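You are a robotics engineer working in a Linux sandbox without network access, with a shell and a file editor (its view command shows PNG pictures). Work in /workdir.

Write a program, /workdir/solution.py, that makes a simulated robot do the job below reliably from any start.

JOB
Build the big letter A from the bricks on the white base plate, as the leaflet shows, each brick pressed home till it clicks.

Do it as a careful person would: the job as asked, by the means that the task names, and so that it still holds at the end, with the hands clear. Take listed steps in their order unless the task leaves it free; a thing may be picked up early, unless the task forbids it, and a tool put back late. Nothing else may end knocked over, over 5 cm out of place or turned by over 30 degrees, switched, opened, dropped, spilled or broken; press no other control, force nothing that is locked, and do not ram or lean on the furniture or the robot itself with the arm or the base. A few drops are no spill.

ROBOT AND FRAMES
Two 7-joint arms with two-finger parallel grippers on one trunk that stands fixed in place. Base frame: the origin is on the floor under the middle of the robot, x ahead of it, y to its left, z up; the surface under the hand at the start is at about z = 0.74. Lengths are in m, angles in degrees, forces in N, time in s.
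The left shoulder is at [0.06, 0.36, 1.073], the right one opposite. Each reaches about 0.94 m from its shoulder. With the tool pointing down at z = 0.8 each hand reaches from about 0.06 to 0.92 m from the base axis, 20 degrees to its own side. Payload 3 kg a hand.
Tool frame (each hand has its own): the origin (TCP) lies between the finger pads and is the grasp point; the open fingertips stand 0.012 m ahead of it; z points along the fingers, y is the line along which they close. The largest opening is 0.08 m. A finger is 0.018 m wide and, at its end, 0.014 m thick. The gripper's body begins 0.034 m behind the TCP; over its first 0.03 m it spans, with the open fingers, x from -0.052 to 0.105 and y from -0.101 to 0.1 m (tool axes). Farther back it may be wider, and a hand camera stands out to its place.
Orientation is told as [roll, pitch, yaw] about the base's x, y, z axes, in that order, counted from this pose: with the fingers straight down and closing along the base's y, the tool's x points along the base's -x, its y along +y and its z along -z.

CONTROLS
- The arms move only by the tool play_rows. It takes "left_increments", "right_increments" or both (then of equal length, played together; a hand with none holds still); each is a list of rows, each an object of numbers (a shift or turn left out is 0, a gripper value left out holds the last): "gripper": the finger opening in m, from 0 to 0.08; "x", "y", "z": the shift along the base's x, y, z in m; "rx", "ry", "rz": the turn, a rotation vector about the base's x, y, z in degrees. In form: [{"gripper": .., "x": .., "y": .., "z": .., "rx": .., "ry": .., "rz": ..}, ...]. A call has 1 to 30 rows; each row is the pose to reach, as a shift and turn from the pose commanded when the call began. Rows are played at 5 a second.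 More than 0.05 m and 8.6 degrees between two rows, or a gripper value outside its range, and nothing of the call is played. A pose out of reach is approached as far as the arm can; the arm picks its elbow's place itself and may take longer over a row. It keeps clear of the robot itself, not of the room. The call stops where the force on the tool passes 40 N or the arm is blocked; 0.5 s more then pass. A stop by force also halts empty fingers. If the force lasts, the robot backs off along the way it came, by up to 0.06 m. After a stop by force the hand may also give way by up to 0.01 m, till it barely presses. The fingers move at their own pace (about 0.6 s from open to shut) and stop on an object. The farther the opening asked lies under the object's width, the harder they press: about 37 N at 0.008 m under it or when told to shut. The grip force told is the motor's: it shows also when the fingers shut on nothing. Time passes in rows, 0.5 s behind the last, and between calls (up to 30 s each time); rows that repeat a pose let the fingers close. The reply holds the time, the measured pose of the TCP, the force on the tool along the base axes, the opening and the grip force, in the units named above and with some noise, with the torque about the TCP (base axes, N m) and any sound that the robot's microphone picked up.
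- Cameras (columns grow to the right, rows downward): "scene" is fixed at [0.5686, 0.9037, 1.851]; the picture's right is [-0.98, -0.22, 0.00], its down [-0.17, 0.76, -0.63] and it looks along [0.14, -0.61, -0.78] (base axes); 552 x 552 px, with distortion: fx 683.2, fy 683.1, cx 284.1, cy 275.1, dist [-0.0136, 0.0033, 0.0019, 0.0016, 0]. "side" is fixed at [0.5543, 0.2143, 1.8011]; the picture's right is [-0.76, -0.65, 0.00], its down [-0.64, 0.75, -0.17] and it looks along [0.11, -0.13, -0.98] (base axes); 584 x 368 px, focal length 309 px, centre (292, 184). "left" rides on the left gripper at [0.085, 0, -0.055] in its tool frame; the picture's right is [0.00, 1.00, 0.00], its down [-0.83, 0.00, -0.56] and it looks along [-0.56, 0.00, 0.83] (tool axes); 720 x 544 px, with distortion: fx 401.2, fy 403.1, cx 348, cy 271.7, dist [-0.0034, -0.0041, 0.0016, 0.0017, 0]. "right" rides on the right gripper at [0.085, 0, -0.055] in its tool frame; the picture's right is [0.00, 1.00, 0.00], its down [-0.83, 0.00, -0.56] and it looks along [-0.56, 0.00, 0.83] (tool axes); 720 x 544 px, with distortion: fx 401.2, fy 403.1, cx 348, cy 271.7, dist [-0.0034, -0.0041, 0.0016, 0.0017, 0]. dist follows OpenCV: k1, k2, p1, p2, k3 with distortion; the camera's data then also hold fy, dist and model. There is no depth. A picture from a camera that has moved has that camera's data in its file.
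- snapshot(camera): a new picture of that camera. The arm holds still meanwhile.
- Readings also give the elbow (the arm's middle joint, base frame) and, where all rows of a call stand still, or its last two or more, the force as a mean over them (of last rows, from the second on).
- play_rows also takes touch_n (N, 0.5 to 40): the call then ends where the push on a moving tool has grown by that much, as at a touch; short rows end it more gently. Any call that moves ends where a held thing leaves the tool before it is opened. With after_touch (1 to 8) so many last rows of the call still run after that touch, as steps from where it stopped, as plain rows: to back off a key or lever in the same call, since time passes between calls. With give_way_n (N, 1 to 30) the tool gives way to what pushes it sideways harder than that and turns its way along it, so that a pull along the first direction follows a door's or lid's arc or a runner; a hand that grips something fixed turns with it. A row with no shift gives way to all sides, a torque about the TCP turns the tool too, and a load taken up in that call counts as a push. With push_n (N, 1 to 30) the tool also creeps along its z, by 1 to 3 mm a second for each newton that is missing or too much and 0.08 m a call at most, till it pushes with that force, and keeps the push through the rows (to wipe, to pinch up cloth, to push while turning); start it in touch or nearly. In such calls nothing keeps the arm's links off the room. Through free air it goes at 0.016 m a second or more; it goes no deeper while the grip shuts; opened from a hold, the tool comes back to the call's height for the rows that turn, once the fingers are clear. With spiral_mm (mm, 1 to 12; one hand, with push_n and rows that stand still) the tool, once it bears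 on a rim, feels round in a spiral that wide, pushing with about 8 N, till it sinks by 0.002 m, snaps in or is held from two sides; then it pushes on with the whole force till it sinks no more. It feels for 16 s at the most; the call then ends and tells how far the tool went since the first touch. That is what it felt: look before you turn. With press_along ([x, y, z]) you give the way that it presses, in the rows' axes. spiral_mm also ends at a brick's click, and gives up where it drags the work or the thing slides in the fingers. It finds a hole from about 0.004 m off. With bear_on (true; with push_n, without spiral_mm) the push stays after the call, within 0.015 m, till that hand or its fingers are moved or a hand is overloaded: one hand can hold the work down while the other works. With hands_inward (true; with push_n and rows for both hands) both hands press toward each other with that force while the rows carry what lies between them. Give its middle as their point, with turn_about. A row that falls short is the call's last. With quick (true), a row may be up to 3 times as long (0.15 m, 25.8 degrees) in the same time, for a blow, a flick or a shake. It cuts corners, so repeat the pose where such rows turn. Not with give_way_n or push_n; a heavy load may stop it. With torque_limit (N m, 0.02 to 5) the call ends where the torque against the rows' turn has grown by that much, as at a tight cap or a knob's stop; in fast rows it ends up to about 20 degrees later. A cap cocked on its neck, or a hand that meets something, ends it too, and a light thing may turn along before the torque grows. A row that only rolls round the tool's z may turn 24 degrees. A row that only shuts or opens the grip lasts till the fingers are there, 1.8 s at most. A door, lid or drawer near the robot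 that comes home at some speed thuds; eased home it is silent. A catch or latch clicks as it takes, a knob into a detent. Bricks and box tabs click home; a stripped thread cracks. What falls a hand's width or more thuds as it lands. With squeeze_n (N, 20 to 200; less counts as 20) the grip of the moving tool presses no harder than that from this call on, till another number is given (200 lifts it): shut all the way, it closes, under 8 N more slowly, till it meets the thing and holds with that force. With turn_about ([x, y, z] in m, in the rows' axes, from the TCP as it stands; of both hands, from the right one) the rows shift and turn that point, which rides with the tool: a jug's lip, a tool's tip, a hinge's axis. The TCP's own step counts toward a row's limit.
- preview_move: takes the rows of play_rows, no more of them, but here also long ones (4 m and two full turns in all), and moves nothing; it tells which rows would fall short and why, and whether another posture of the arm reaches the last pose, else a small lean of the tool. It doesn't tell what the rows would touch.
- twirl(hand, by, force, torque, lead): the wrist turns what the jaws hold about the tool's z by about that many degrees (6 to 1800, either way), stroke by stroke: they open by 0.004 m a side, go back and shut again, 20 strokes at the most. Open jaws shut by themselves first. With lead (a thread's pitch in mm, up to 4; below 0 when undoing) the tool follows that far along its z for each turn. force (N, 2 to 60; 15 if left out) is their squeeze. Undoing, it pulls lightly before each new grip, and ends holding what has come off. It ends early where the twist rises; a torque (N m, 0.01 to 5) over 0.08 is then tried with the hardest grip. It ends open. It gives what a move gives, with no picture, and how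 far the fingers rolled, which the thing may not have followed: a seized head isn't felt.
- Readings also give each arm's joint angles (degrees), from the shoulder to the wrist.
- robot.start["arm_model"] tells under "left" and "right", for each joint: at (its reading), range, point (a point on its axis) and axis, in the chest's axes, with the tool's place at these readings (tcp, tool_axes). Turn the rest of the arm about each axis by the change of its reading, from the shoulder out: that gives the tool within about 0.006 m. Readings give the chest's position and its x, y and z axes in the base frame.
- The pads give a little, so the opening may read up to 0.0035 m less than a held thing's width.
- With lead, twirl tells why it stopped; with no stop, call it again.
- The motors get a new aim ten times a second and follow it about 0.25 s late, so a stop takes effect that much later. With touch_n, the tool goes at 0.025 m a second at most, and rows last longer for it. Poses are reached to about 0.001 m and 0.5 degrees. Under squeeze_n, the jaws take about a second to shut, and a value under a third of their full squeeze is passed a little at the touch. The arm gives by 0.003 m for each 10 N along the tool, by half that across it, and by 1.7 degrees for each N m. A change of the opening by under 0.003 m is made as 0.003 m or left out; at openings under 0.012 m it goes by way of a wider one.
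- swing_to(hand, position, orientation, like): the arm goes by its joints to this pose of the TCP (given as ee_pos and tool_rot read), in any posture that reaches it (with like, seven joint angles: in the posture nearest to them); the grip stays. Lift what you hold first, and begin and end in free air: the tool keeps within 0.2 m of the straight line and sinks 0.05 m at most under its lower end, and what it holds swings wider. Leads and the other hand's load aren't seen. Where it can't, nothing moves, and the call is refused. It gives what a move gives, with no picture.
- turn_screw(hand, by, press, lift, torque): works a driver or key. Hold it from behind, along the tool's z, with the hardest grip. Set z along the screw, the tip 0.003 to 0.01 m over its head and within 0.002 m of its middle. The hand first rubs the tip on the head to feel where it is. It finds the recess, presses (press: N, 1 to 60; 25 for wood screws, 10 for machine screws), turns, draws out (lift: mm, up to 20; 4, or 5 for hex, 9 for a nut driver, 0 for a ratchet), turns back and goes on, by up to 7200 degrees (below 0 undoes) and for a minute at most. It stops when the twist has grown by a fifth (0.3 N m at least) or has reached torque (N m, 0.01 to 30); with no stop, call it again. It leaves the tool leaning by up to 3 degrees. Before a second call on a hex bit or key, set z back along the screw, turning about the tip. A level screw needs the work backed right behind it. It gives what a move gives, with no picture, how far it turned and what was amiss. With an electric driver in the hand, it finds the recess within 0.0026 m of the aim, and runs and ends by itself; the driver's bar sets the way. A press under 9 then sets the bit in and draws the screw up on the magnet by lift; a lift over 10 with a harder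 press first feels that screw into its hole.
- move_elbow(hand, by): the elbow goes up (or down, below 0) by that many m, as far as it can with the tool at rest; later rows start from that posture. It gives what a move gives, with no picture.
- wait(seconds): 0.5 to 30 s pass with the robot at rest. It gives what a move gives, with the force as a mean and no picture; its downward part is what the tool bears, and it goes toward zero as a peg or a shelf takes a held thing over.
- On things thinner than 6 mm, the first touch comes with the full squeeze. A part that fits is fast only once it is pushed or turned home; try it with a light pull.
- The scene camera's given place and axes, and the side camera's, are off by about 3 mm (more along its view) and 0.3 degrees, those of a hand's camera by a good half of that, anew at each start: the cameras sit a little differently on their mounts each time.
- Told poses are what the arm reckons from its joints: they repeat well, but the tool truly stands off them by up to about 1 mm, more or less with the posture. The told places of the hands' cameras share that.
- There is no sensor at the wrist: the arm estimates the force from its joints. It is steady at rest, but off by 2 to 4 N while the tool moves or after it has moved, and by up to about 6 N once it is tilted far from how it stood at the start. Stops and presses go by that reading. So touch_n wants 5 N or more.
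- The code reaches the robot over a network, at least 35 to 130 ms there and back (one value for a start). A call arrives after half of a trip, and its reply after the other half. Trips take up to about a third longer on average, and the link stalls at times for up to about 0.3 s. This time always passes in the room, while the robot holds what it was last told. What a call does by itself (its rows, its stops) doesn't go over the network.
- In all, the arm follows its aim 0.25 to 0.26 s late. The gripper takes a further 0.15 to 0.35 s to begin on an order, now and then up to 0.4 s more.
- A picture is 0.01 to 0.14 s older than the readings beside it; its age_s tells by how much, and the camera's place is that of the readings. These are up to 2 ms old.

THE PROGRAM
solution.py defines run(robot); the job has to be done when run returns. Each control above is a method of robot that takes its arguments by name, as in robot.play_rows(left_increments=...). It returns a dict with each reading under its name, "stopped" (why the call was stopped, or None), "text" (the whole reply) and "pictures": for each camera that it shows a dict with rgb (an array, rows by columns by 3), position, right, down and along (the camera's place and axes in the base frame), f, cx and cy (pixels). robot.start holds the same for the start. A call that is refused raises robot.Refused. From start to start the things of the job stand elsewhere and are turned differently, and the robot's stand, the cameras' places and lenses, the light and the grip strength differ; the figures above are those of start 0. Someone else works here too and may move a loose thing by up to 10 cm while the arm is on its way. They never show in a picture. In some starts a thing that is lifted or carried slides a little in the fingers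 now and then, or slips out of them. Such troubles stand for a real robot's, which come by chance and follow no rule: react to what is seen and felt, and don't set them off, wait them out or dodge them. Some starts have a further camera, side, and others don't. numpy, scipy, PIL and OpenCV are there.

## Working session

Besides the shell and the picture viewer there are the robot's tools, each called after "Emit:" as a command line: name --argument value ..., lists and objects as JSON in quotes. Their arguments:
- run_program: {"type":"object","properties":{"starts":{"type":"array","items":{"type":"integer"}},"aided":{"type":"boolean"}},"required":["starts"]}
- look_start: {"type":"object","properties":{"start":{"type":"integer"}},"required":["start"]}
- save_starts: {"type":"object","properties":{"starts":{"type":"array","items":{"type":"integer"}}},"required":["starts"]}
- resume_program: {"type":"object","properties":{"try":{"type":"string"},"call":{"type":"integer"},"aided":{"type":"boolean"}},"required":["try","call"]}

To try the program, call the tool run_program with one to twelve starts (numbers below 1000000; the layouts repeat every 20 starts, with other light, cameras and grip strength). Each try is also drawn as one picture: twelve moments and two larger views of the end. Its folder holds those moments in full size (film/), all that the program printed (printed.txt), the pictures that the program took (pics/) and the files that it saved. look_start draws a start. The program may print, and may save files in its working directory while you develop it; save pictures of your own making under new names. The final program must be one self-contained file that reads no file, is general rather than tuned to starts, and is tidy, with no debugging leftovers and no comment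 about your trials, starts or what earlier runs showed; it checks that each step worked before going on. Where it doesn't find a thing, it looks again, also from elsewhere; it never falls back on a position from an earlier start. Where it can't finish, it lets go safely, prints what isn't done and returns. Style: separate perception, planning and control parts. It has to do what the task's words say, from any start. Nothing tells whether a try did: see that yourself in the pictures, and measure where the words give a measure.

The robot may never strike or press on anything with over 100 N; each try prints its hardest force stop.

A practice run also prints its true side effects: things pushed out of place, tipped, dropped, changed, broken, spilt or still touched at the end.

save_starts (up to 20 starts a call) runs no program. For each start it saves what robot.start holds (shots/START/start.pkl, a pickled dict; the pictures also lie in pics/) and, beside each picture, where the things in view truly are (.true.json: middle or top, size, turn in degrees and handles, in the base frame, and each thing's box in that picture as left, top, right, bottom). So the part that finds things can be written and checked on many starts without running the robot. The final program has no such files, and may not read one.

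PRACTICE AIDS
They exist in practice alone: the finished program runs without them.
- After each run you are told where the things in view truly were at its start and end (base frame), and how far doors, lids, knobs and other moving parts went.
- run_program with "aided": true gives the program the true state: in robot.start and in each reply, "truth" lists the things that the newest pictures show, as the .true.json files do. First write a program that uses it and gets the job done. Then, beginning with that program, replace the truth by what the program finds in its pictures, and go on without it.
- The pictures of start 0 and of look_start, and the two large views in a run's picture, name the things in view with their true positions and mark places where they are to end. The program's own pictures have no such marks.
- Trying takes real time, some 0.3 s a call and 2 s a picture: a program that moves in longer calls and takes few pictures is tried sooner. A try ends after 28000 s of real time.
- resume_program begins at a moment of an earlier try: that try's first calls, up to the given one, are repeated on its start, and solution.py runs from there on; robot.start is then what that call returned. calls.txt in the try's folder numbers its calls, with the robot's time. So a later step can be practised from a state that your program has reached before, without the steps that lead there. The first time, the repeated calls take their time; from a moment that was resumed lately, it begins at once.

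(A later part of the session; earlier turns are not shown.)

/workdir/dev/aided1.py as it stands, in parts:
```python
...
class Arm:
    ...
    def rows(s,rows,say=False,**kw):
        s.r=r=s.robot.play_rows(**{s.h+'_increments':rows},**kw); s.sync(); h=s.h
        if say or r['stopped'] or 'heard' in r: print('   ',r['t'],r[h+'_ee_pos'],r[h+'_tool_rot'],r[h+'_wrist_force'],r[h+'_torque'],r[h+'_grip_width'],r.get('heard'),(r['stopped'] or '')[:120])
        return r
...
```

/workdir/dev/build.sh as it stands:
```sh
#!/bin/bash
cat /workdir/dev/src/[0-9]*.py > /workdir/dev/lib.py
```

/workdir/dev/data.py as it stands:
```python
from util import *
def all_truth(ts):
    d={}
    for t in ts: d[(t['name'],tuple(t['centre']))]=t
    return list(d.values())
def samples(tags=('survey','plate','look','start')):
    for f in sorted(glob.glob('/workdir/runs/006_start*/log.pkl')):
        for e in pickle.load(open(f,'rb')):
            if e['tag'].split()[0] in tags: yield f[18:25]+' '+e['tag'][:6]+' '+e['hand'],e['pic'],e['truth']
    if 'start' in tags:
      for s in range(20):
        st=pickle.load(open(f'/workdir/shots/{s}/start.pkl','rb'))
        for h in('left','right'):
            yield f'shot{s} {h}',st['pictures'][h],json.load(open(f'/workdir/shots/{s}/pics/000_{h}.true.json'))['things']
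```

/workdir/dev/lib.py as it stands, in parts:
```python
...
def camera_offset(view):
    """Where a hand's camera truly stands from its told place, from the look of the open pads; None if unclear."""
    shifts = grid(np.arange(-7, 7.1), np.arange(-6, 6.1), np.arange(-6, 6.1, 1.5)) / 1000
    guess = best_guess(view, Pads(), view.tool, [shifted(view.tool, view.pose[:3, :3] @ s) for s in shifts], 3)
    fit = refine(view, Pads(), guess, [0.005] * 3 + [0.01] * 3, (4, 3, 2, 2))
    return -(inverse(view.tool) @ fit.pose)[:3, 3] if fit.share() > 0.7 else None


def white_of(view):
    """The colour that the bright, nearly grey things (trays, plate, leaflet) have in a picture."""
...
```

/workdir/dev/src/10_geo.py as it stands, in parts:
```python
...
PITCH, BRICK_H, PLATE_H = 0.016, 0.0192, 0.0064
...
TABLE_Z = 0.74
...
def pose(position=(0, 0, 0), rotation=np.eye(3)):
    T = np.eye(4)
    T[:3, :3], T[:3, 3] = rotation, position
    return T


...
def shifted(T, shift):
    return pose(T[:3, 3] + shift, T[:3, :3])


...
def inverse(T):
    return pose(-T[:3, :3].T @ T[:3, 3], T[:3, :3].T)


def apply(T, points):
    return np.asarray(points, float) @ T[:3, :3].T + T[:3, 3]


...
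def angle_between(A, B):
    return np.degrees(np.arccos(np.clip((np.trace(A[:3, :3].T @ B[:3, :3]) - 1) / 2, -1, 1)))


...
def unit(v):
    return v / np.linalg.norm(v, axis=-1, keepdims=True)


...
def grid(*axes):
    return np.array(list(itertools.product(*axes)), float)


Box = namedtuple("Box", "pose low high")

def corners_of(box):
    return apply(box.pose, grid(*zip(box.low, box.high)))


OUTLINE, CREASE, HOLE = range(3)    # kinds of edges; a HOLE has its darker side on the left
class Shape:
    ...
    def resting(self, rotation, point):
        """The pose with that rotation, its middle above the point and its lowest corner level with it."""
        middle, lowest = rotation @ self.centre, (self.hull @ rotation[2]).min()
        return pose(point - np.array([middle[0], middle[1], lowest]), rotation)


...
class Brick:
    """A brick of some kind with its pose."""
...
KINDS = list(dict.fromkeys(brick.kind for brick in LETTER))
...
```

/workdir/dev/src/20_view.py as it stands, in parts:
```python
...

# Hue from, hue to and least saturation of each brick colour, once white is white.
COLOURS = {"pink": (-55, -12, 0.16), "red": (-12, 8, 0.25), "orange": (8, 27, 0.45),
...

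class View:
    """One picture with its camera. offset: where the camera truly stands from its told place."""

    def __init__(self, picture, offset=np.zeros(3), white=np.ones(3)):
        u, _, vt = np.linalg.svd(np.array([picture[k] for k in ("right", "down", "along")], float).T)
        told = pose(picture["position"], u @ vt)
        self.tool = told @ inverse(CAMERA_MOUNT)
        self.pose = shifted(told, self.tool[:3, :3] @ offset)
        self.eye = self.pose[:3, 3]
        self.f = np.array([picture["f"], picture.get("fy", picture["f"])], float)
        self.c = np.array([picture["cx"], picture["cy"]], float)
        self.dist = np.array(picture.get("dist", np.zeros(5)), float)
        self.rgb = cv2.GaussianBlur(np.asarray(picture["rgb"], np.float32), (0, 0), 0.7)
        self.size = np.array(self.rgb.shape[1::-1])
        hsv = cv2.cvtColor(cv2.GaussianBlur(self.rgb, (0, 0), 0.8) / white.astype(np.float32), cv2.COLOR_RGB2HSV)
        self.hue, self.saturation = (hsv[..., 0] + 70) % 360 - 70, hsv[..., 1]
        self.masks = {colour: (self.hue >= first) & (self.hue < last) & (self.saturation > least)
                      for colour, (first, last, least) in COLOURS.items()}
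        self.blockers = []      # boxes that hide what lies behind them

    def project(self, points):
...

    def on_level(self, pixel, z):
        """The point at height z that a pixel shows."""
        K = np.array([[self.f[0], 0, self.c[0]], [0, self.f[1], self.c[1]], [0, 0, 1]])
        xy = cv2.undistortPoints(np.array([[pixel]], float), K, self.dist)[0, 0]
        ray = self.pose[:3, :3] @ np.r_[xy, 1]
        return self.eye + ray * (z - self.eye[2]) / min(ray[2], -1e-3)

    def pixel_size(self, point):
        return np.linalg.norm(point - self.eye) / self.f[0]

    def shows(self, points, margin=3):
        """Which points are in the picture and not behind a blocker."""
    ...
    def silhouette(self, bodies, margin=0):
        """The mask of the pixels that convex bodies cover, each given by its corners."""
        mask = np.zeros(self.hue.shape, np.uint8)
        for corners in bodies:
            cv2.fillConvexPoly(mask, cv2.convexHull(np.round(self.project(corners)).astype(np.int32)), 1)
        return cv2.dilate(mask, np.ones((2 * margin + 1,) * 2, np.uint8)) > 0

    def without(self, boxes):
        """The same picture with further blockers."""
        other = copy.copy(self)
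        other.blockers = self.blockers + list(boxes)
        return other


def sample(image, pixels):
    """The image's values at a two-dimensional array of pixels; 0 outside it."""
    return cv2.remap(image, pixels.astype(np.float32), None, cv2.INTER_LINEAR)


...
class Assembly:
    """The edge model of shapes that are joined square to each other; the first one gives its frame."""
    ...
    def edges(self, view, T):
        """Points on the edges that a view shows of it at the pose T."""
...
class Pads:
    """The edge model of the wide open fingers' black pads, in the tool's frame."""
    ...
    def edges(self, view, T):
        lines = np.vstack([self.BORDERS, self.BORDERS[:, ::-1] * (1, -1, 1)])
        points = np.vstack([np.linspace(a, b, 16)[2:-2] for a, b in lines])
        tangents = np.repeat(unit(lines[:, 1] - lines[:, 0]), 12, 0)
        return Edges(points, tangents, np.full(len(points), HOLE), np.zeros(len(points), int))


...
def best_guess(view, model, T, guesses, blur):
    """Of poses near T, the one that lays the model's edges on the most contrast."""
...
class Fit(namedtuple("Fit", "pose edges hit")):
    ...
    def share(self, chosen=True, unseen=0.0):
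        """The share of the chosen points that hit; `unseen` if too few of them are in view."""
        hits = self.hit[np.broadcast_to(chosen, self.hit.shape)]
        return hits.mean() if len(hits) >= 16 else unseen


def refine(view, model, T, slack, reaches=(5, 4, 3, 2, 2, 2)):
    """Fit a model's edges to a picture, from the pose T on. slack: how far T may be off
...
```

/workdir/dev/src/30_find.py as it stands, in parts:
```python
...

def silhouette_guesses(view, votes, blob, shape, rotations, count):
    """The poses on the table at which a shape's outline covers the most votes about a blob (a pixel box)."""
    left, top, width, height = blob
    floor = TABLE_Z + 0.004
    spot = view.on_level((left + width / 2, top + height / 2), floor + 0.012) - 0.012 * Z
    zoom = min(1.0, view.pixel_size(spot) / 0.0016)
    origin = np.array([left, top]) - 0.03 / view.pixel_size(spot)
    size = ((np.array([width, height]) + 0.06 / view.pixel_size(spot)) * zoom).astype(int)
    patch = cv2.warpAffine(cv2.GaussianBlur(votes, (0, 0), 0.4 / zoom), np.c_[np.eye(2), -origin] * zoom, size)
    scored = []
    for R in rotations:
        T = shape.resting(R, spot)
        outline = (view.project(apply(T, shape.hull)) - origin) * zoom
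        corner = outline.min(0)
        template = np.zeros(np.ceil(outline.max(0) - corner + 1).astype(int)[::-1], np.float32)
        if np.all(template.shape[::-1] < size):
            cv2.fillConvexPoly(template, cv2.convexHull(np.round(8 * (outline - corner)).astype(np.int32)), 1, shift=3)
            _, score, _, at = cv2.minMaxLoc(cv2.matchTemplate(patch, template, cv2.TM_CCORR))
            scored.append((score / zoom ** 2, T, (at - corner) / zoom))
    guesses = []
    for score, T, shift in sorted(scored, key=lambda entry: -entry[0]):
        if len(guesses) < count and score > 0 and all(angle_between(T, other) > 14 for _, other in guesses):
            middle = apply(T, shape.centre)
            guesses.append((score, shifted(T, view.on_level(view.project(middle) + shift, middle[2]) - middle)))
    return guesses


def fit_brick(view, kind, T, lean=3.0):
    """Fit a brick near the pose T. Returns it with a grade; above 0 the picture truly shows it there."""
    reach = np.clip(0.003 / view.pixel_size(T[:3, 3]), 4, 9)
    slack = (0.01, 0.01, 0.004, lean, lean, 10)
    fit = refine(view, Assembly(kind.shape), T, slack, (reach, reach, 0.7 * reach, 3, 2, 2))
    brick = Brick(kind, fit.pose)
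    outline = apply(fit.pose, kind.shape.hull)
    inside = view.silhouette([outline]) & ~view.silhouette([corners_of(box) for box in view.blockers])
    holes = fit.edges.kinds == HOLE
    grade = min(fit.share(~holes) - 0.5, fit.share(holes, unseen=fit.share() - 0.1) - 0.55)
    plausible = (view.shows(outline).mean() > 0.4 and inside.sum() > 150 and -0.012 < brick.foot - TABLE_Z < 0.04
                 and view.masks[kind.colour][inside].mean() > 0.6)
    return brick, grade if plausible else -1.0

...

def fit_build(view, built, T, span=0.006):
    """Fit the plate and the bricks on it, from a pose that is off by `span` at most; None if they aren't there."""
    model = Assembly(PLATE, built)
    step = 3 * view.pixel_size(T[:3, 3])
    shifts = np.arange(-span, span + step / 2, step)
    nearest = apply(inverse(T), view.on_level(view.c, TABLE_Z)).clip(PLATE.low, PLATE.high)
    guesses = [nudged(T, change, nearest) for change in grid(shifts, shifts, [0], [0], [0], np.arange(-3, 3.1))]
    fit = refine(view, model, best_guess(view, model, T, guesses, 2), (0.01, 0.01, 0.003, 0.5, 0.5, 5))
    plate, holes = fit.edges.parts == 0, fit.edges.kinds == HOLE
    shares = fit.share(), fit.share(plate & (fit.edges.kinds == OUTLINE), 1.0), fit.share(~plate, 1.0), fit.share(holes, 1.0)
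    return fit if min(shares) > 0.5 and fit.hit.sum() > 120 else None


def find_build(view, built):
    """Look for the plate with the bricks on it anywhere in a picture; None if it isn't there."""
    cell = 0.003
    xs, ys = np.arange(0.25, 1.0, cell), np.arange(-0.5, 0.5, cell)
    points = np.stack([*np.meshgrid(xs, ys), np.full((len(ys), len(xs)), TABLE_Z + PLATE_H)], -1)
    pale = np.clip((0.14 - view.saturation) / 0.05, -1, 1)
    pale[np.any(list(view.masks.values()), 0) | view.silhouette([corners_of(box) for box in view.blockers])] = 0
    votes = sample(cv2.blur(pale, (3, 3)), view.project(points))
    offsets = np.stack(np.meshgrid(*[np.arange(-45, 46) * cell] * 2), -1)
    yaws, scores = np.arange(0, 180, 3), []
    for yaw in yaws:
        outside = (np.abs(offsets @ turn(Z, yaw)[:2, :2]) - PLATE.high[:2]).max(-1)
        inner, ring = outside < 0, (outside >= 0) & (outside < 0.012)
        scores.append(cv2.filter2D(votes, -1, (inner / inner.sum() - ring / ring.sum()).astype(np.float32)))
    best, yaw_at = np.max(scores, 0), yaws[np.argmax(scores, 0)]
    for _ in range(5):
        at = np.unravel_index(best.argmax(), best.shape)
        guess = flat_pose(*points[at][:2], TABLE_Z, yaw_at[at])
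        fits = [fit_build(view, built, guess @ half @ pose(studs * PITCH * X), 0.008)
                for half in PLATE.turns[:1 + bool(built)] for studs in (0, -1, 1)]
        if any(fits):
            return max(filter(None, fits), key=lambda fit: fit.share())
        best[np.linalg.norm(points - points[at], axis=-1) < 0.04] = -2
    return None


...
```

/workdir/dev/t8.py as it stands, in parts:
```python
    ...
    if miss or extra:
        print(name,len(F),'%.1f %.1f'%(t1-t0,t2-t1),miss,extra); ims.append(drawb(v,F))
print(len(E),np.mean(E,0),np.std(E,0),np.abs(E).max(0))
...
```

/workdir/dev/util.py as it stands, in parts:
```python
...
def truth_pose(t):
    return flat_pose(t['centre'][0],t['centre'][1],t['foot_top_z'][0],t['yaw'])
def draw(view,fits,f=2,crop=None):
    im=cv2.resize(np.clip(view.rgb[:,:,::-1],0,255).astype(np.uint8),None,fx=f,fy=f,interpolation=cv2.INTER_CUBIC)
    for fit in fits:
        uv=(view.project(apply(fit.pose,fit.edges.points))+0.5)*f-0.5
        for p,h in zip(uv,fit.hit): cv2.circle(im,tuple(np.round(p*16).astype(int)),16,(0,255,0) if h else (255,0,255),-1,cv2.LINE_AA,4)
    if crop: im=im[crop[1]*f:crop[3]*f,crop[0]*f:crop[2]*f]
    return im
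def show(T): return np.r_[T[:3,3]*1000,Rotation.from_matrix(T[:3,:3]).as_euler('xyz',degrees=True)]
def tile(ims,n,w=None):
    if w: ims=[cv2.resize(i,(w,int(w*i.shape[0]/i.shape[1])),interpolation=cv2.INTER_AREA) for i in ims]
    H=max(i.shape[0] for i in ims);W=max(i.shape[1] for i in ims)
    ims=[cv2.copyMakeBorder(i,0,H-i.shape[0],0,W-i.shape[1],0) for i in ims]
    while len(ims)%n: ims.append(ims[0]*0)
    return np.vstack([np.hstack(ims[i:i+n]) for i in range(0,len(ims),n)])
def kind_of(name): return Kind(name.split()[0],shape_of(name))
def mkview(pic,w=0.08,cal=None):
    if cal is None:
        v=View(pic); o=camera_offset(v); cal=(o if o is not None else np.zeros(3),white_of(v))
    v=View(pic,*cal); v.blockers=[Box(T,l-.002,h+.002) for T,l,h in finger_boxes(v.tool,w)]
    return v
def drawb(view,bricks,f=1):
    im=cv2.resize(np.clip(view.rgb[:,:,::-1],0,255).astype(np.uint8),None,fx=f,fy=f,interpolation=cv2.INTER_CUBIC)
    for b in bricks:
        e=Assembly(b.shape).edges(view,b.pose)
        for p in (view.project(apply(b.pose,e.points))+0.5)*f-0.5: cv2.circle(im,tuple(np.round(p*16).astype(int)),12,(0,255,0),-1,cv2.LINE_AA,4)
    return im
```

View /workdir/dev/a.png

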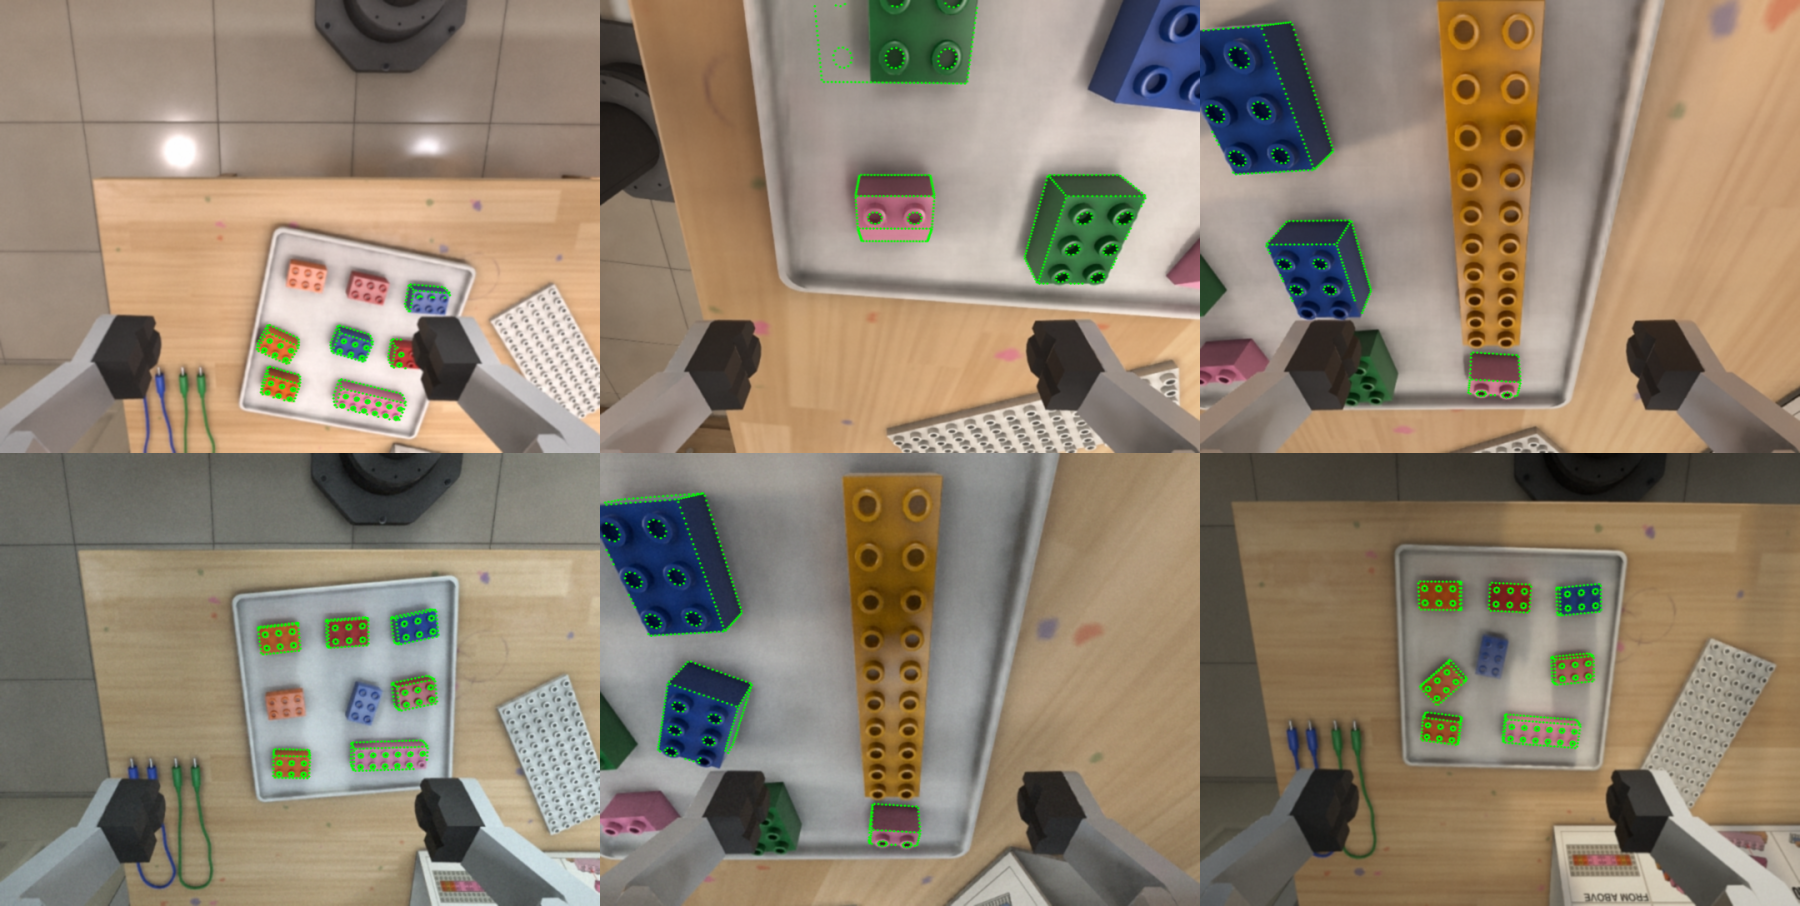

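```bash
cd /workdir/dev; cat > t9.py <<'E'
from data import *
cals={};ims=[];rows=[]
for name,pic,truth in samples(('survey','look')):
    key=name.split()[0]+name.split()[-1]
    if key not in cals:
        v=View(pic); cals[key]=(camera_offset(v),white_of(v))
    v=mkview(pic,cal=cals[key])
    for t in truth:
        if 'brick' not in t['name']: continue
        b=Brick(kind_of(t['name']),truth_pose(t)); vis=v.shows(apply(b.pose,b.shape.hull)).mean()
        if vis<.7: continue
        fit=refine(v,Assembly(b.shape),b.pose,(.01,.01,.004,3,3,10),(4,4,3,3,2,2)); k=fit.edges.kinds
        ins=v.silhouette([apply(fit.pose,b.shape.hull)])&~v.silhouette([corners_of(x) for x in v.blockers])
        r=(fit.share(k==OUTLINE),fit.share(k==CREASE,1),fit.share(k==HOLE,1),v.masks[b.kind.colour][ins].mean())
        rows.append(r)
        if min(r[0],r[2],r[3])<.68: print(name,b.name,np.array(r))
print(np.percentile(rows,[0,5,50],axis=0))
E
python t9.py
```

```text
start20 survey left pink sloped 2x2 brick [0.88 1.   0.62 0.73]
start20 survey right red 2x3 brick [0.9  0.8  0.4  0.36]
start20 survey right orange 2x3 brick [0.76 0.95 0.44 0.13]
start21 survey right blue 2x3 brick [0.88 0.86 0.46 0.94]
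start21 survey right orange 2x3 brick [0.95 1.   0.67 0.47]
start21 survey right red 2x3 brick [0.95 0.75 0.71 0.67]
start21 look b right blue 2x3 brick [0.32 0.38 0.23 0.54]
start22 survey right blue 2x3 brick [0.93 1.   0.4  0.95]
start22 survey right red 2x3 brick [0.93 0.86 0.58 0.91]
start23 survey left green 2x3 brick [0.93 1.   0.46 0.54]
start23 survey right red 2x3 brick [0.98 0.76 0.48 0.9 ]
start24 survey left green 2x3 brick [0.98 0.81 0.35 0.8 ]
start24 survey left blue 2x3 brick [0.95 1.   0.54 0.9 ]
start24 survey right blue 2x3 brick [0.84 0.64 0.52 0.82]
start24 survey right red 2x3 brick [0.89 1.   0.46 0.68]
start25 survey left green 2x3 brick [0.75 0.82 0.46 0.84]
start25 survey left yellow 2x10 brick [0.97 1.   0.99 0.54]
start25 survey left blue 2x3 brick [0.78 1.   0.42 0.92]
start25 survey left blue 2x3 brick [0.66 0.77 1.   0.96]
start25 survey right pink 2x6 brick [0.97 1.   0.54 0.94]
start26 survey left green 2x3 brick [1.   0.86 0.52 0.93]
start26 survey right blue 2x3 brick [0.9  0.86 0.44 0.94]
start26 survey right red 2x3 brick [0.86 1.   0.48 0.71]
start27 survey left blue 2x3 brick [0.93 1.   0.44 0.84]
start27 survey right blue 2x3 brick [0.93 1.   0.38 0.9 ]
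start27 survey right blue 2x3 brick [0.91 1.   0.5  0.93]
start27 survey right red 2x3 brick [0.9 1.  0.5 0.6]
start27 survey right pink 2x6 brick [0.65 0.6  1.   0.92]
start27 look o right orange 2x3 brick [0.66 0.5  0.5  0.84]
start28 survey left green 2x3 brick [0.77 1.   0.46 0.88]
start28 survey left blue 2x3 brick [0.93 0.82 0.65 0.95]
start28 survey right blue 2x3 brick [0.93 1.   0.48 0.9 ]
start28 survey right red 2x3 brick [0.86 0.95 0.48 0.88]
start29 survey left green 2x3 brick [0.93 1.   0.52 0.88]
start29 survey right blue 2x3 brick [0.75 1.   0.5  0.86]
start29 survey right red 2x3 brick [0.9  0.86 0.44 0.82]
[[0.32 0.32 0.23 0.13]
 [0.77 0.65 0.46 0.79]
 [0.99 0.96 1.   0.94]]
```

```bash
cd /workdir/dev; python - <<'E'
import re
s=open('src/30_find.py').read()
a=s.index('def silhouette_guesses'); b=s.index('def fit_build')
s=s[:a]+'''def silhouette_guesses(view, votes, blob, shape, rotations, count):
    """The poses on the table at which a shape's outline covers the most votes about a blob, with their scores."""
    cell, floor, level = 0.0016, TABLE_Z + 0.004, TABLE_Z + 0.016
    extent = view.on_level(np.argwhere(blob)[::7, ::-1], level)[:, :2]
    low, high = extent.min(0) - 0.035, extent.max(0) + 0.035
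    blurred = cv2.GaussianBlur(votes, (0, 0), 0.4 * cell / view.pixel_size(np.r_[extent[0], level]))
    patch = sample(blurred, view.project(raster(low, high, cell, level)))
    scored = []
    for R in rotations:
        T = shape.resting(R, np.r_[(low + high) / 2, floor])
        outline = (view.through(apply(T, shape.hull), level)[:, :2] - low) / cell
        corner = outline.min(0)
        template = np.zeros(np.ceil(outline.max(0) - corner + 1).astype(int)[::-1], np.float32)
        if np.all(np.less(template.shape, patch.shape)):
            cv2.fillConvexPoly(template, cv2.convexHull(np.round(8 * (outline - corner)).astype(np.int32)), 1, shift=3)
            _, score, _, at = cv2.minMaxLoc(cv2.matchTemplate(patch, template, cv2.TM_CCORR))
            scored.append((score, shifted(T, np.r_[(at - corner) * cell, 0])))
    guesses = []
    for score, T in sorted(scored, key=lambda entry: -entry[0]):
        if len(guesses) < count and score > 0 and all(angle_between(T, other) > 14 for _, other in guesses):
            guesses.append((score, T))
    return guesses


def fit_brick(view, kind, T, lean=3.0):
    """Fit a brick near the pose T. Returns it with a grade; above 0 the picture truly shows it there."""
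    reach = np.clip(0.003 / view.pixel_size(T[:3, 3]), 4, 9)
    slack = (0.01, 0.01, 0.004, lean, lean, 10)
    fit = refine(view, Assembly(kind.shape), T, slack, (reach, reach, 0.7 * reach, 3, 2, 2))
    brick = Brick(kind, fit.pose)
    outline = apply(fit.pose, kind.shape.hull)
    inside = view.silhouette([outline]) & ~view.hidden()
    in_view = view.shows(outline).mean()
    if in_view < 0.4 or inside.sum() < 150 or not -0.008 < brick.foot - TABLE_Z < 0.04:
        return brick, -1.0
    body, holes = fit.share(fit.edges.kinds != HOLE), fit.share(fit.edges.kinds == HOLE, unseen=0.5)
    grade = body + 0.5 * holes + view.masks[kind.colour][inside].mean() - 1.75 - 0.5 * (1 - in_view)
    return brick, grade if holes > 0.3 else -1.0


def find_bricks(view, known, kinds=KINDS, attitudes=upright):
    """The loose bricks that a picture shows besides the known ones, lying in one of these attitudes."""
    unclear = view.coloured | view.hidden()
    count, lean = {upright: (4, 3.0), fallen: (10, 6.0), leaning: (30, 12.0)}[attitudes]
    found = []
    for colour in dict.fromkeys(kind.colour for kind in kinds):
        untried = np.ones_like(unclear)
        while True:
            same = [apply(brick.pose, brick.shape.hull) for brick in known + found if brick.kind.colour == colour]
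            mask = view.masks[colour] & ~view.silhouette(same, 3)
            blob = largest_blob(view, mask & untried)
            if blob is None:
                break
            votes = np.where(mask, 1.0, np.where(unclear, -0.2, -1.0)).astype(np.float32)
            guesses = [(score, kind, T) for kind in kinds if kind.colour == colour for score, T in
                       silhouette_guesses(view, votes, blob, kind.shape, attitudes(kind.shape), count)]
            least = 0.6 * max([score for score, _, _ in guesses], default=0)
            fits = [fit_brick(view, kind, T, lean) for score, kind, T in guesses if score >= least]
            brick, grade = max(fits, key=lambda entry: entry[1], default=(None, 0))
            if grade > 0 and all(np.linalg.norm(brick.middle - other.middle) > 0.015 for other in known + found):
                found.append(brick)
            else:
                untried &= ~blob
    return found


def largest_blob(view, mask):
    """The largest patch of a mask that is big and thick enough for a brick on the table, or None."""
    _, labels, stats, middles = cv2.connectedComponentsWithStats(
        cv2.morphologyEx(mask.astype(np.uint8), cv2.MORPH_OPEN, np.ones((5, 5), np.uint8)))
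    for i in 1 + np.argsort(-stats[1:, cv2.CC_STAT_AREA]):
        spot = view.on_level(middles[i], TABLE_Z)
        area = stats[i, cv2.CC_STAT_AREA] * view.pixel_size(spot) ** 2
        if unit(spot - view.eye)[2] < -0.4 and 0.0003 < area < 0.03:
            return labels == i
    return None


'''+s[b:]
s=s.replace('''    xs, ys = np.arange(0.25, 1.0, cell), np.arange(-0.5, 0.5, cell)
    points = np.stack([*np.meshgrid(xs, ys), np.full((len(ys), len(xs)), TABLE_Z + PLATE_H)], -1)
''','''    points = raster((0.25, -0.5), (1.0, 0.5), cell, TABLE_Z + PLATE_H)
''').replace("pale[np.any(list(view.masks.values()), 0) | view.silhouette([corners_of(box) for box in view.blockers])] = 0","pale[view.coloured | view.hidden()] = 0")
open('src/30_find.py','w').write(s)
s=open('src/20_view.py').read()
a=s.index('    def on_level'); b=s.index('    def pixel_size')
s=s[:a]+'''    def through(self, points, z):
        """Where the lines of sight to these points pass the height z."""
        rays = unit(points - self.eye)
        return self.eye + rays * (z - self.eye[2]) / np.minimum(rays[..., 2:], -0.2)

    def on_level(self, pixels, z):
        """The points at height z that pixels show, to within the lens's slight distortion."""
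        xy = (pixels - self.c) / self.f
        return self.through(apply(self.pose, np.concatenate([xy, np.ones_like(xy[..., :1])], -1)), z)

'''+s[b:]
s=s.replace('''    def without(''','''    def hidden(self):
        return self.silhouette([corners_of(box) for box in self.blockers])

    def without(''')
s=s.replace('''        self.masks = {colour: (self.hue >= first) & (self.hue < last) & (self.saturation > least)
                      for colour, (first, last, least) in COLOURS.items()}
''','''        self.masks = {colour: (self.hue >= hues[0]) & (self.hue < hues[1])
                      & (self.saturation > np.interp(self.hue, hues, least)) for colour, (hues, least) in COLOURS.items()}
        self.coloured = np.any(list(self.masks.values()), 0)
''')
a=s.index('# Hue from'); b=s.index('class View')
s=s[:a]+'''# Each brick colour's range of hues, and the least saturation at its two ends, once white is white.
COLOURS = {"pink": ((-55, -12), (0.15, 0.15)), "red": ((-12, 8), (0.18, 0.25)), "orange": ((8, 27), (0.22, 0.48)),
           "yellow": ((30, 48), (0.55, 0.52)), "green": ((105, 170), (0.12, 0.12)), "blue": ((205, 250), (0.2, 0.2))}


'''+s[b:]
open('src/20_view.py','w').write(s)
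s=open('src/10_geo.py').read()
s=s.replace('''Box = namedtuple''','''def raster(low, high, cell, z):
    """Points at height z as rows (along y) and columns (along x)."""
    xs, ys = np.meshgrid(np.arange(low[0], high[0], cell), np.arange(low[1], high[1], cell))
    return np.stack([xs, ys, np.full_like(xs, z)], -1)


Box = namedtuple''')
open('src/10_geo.py','w').write(s)
E
./build.sh; time python t8.py survey,look,start,plate
```

```text
start20 survey right 6 0.1 0.5 [('red 2x3 brick', array([441., 344.]), np.float64(1.0)), ('orange 2x3 brick', array([368., 330.]), np.float64(1.0))] []
start20 look p left 4 0.0 0.3 [('ANG', 'blue 2x3 brick', 90)] []
start20 look y left 4 0.0 0.4 [('ANG', 'green 2x3 brick', 90), ('yellow 2x10 brick', array([349., 258.]), np.float64(0.8))] []
start22 survey right 7 0.1 0.6 [('blue 2x3 brick', array([350., 244.]), np.float64(1.0))] []
start23 look p left 4 0.0 0.3 [('ANG', 'blue 2x3 brick', 90)] []
start24 look b left 6 0.0 0.5 [('yellow 2x10 brick', array([533., 360.]), np.float64(0.8))] []
start25 survey left 8 0.1 0.6 [('yellow 2x10 brick', array([399., 299.]), np.float64(1.0))] [('yellow 2x10 brick', array([0.57, 0.33, 0.76]))]
start29 plate left 5 0.0 0.7 [('ANG', 'pink sloped 2x2 brick', 178)] []
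shot0 left 10 0.1 0.8 [] [('pink sloped 2x2 brick', array([ 0.81, -0.15,  0.75]))]Traceback (most recent call last):
  File "/workdir/dev/t8.py", line 10, in <module>
    v=mkview(pic,cal=cals[key]); t1=time.time()
  File "/workdir/dev/util.py", line 29, in mkview
    v=View(pic,*cal); v.blockers=[Box(T,l-.002,h+.002) for T,l,h in finger_boxes(v.tool,w)]
  File "/workdir/dev/lib.py", line 214, in __init__
    self.pose = shifted(told, self.tool[:3, :3] @ offset)
                              ~~~~~~~~~~~~~~~~~~^~~~~~~~
ValueError: matmul: Input operand 1 does not have enough dimensions (has 0, gufunc core with signature (n?,k),(k,m?)->(n?,m?) requires 1)

real	0m41.458s
user	0m41.272s
sys	0m0.742s
```

```bash
cd /workdir/dev; sed -i 's/cals\[key\]=(camera_offset(v),white_of(v))/o=camera_offset(v); cals[key]=(o if o is not None else print(name,"NOPAD") or np.zeros(3),white_of(v))/' t8.py; sed -i 's/        print(name,len(F)/        print(name,len(F)/; s/ims\[:6\]/ims[int(sys.argv[2]):][:6]/' t8.py;  time python t8.py survey,look,start 2
```

```text
start20 survey right 6 0.1 0.5 [('red 2x3 brick', array([441., 344.]), np.float64(1.0)), ('orange 2x3 brick', array([368., 330.]), np.float64(1.0))] []
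start20 look p left 4 0.0 0.3 [('ANG', 'blue 2x3 brick', 90)] []
start20 look y left 4 0.0 0.4 [('ANG', 'green 2x3 brick', 90), ('yellow 2x10 brick', array([349., 258.]), np.float64(0.8))] []
start22 survey right 7 0.1 0.6 [('blue 2x3 brick', array([350., 244.]), np.float64(1.0))] []
start23 look p left 4 0.0 0.3 [('ANG', 'blue 2x3 brick', 90)] []
start24 look b left 6 0.0 0.5 [('yellow 2x10 brick', array([533., 360.]), np.float64(0.8))] []
start25 survey left 8 0.1 0.6 [('yellow 2x10 brick', array([399., 299.]), np.float64(1.0))] [('yellow 2x10 brick', array([0.57, 0.33, 0.76]))]
shot0 left 10 0.1 1.0 [] [('pink sloped 2x2 brick', array([ 0.81, -0.15,  0.75]))]
shot6 right NOPAD
shot7 right 7 0.1 0.6 [('blue 2x3 brick', array([373., 169.]), np.float64(1.0))] []
shot9 left 4 0.1 0.5 [('yellow 2x10 brick', array([477., 177.]), np.float64(1.0))] []
shot16 left 5 0.1 0.7 [('yellow 2x10 brick', array([452., 173.]), np.float64(1.0))] []
527 [ 0.04 -0.12 -0.93  1.34] [1.31 1.39 0.86 6.72] [14.24  9.99  3.29 89.88]
real	0m55.797s
user	0m55.355s
sys	0m0.977s
```

View /workdir/dev/a.png

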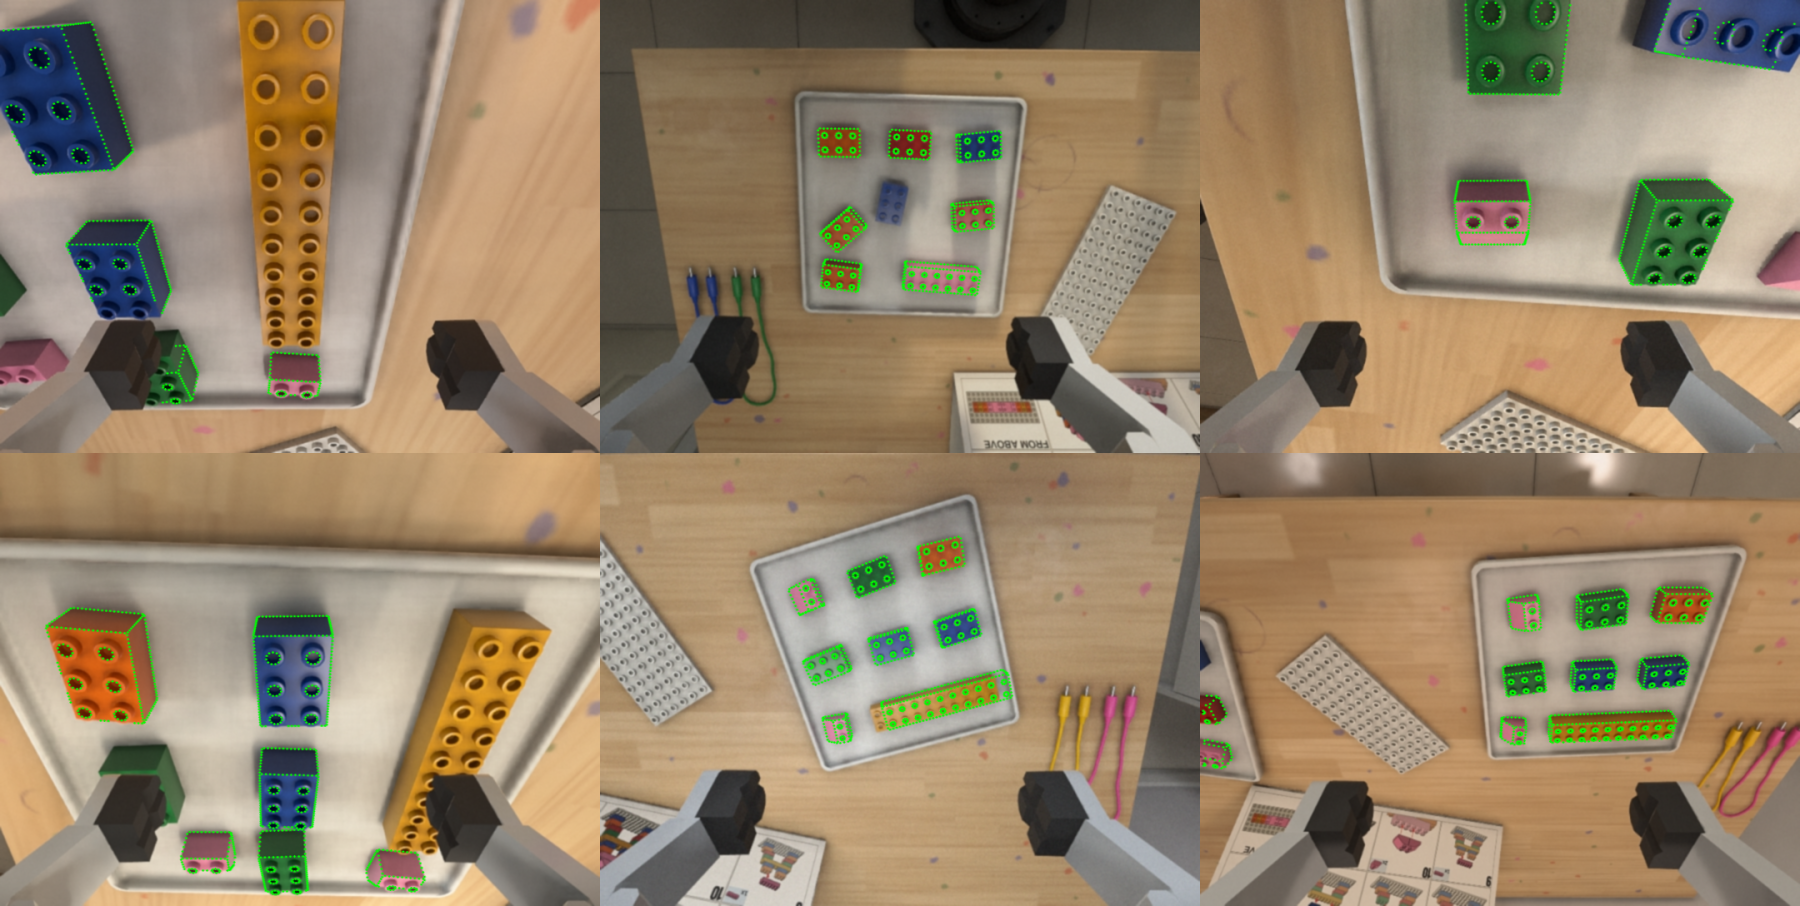

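```bash
cd /workdir/dev; cat > t9.py <<'E'
from data import *
ims=[]
for name,pic,truth in samples(('survey','look','start')):
    if name in('shot9 left','shot16 left','start24 look b left','start20 look y left','start25 survey left','shot6 right'):
        v=View(pic); w=white_of(v); v=mkview(pic,cal=(np.zeros(3),w)); print(name,w)
        im=drawb(v,[]); im[v.masks['yellow']]=(255,0,255); im[v.masks['orange']]=(255,255,0); ims.append(im)
        if name=='shot6 right':
            view=v
            shifts = grid(np.arange(-7, 7.1), np.arange(-6, 6.1), np.arange(-6, 6.1, 1.5)) / 1000
            guess = best_guess(view, Pads(), view.tool, [shifted(view.tool, view.pose[:3, :3] @ s) for s in shifts], 3)
            fit = refine(view, Pads(), guess, [0.005] * 3 + [0.01] * 3, (4, 3, 2, 2)); print(fit.share(),show(inverse(v.tool)@fit.pose))
            ims[-1]=draw(v,[fit],1)
cv2.imwrite('a.png',tile(ims[:6],3,600))
E
python t9.py
```

```text
start20 look y left [1.08 1.   0.95]
start24 look b left [1.06 1.   0.91]
start25 survey left [1.01 1.   0.98]
shot6 right [1.04 1.   0.93]
0.6354166666666666 [ 0.19  0.81 -1.22  0.    0.   -0.  ]
shot9 left [1.01 1.   0.88]
shot16 left [1.08 1.   0.89]
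```

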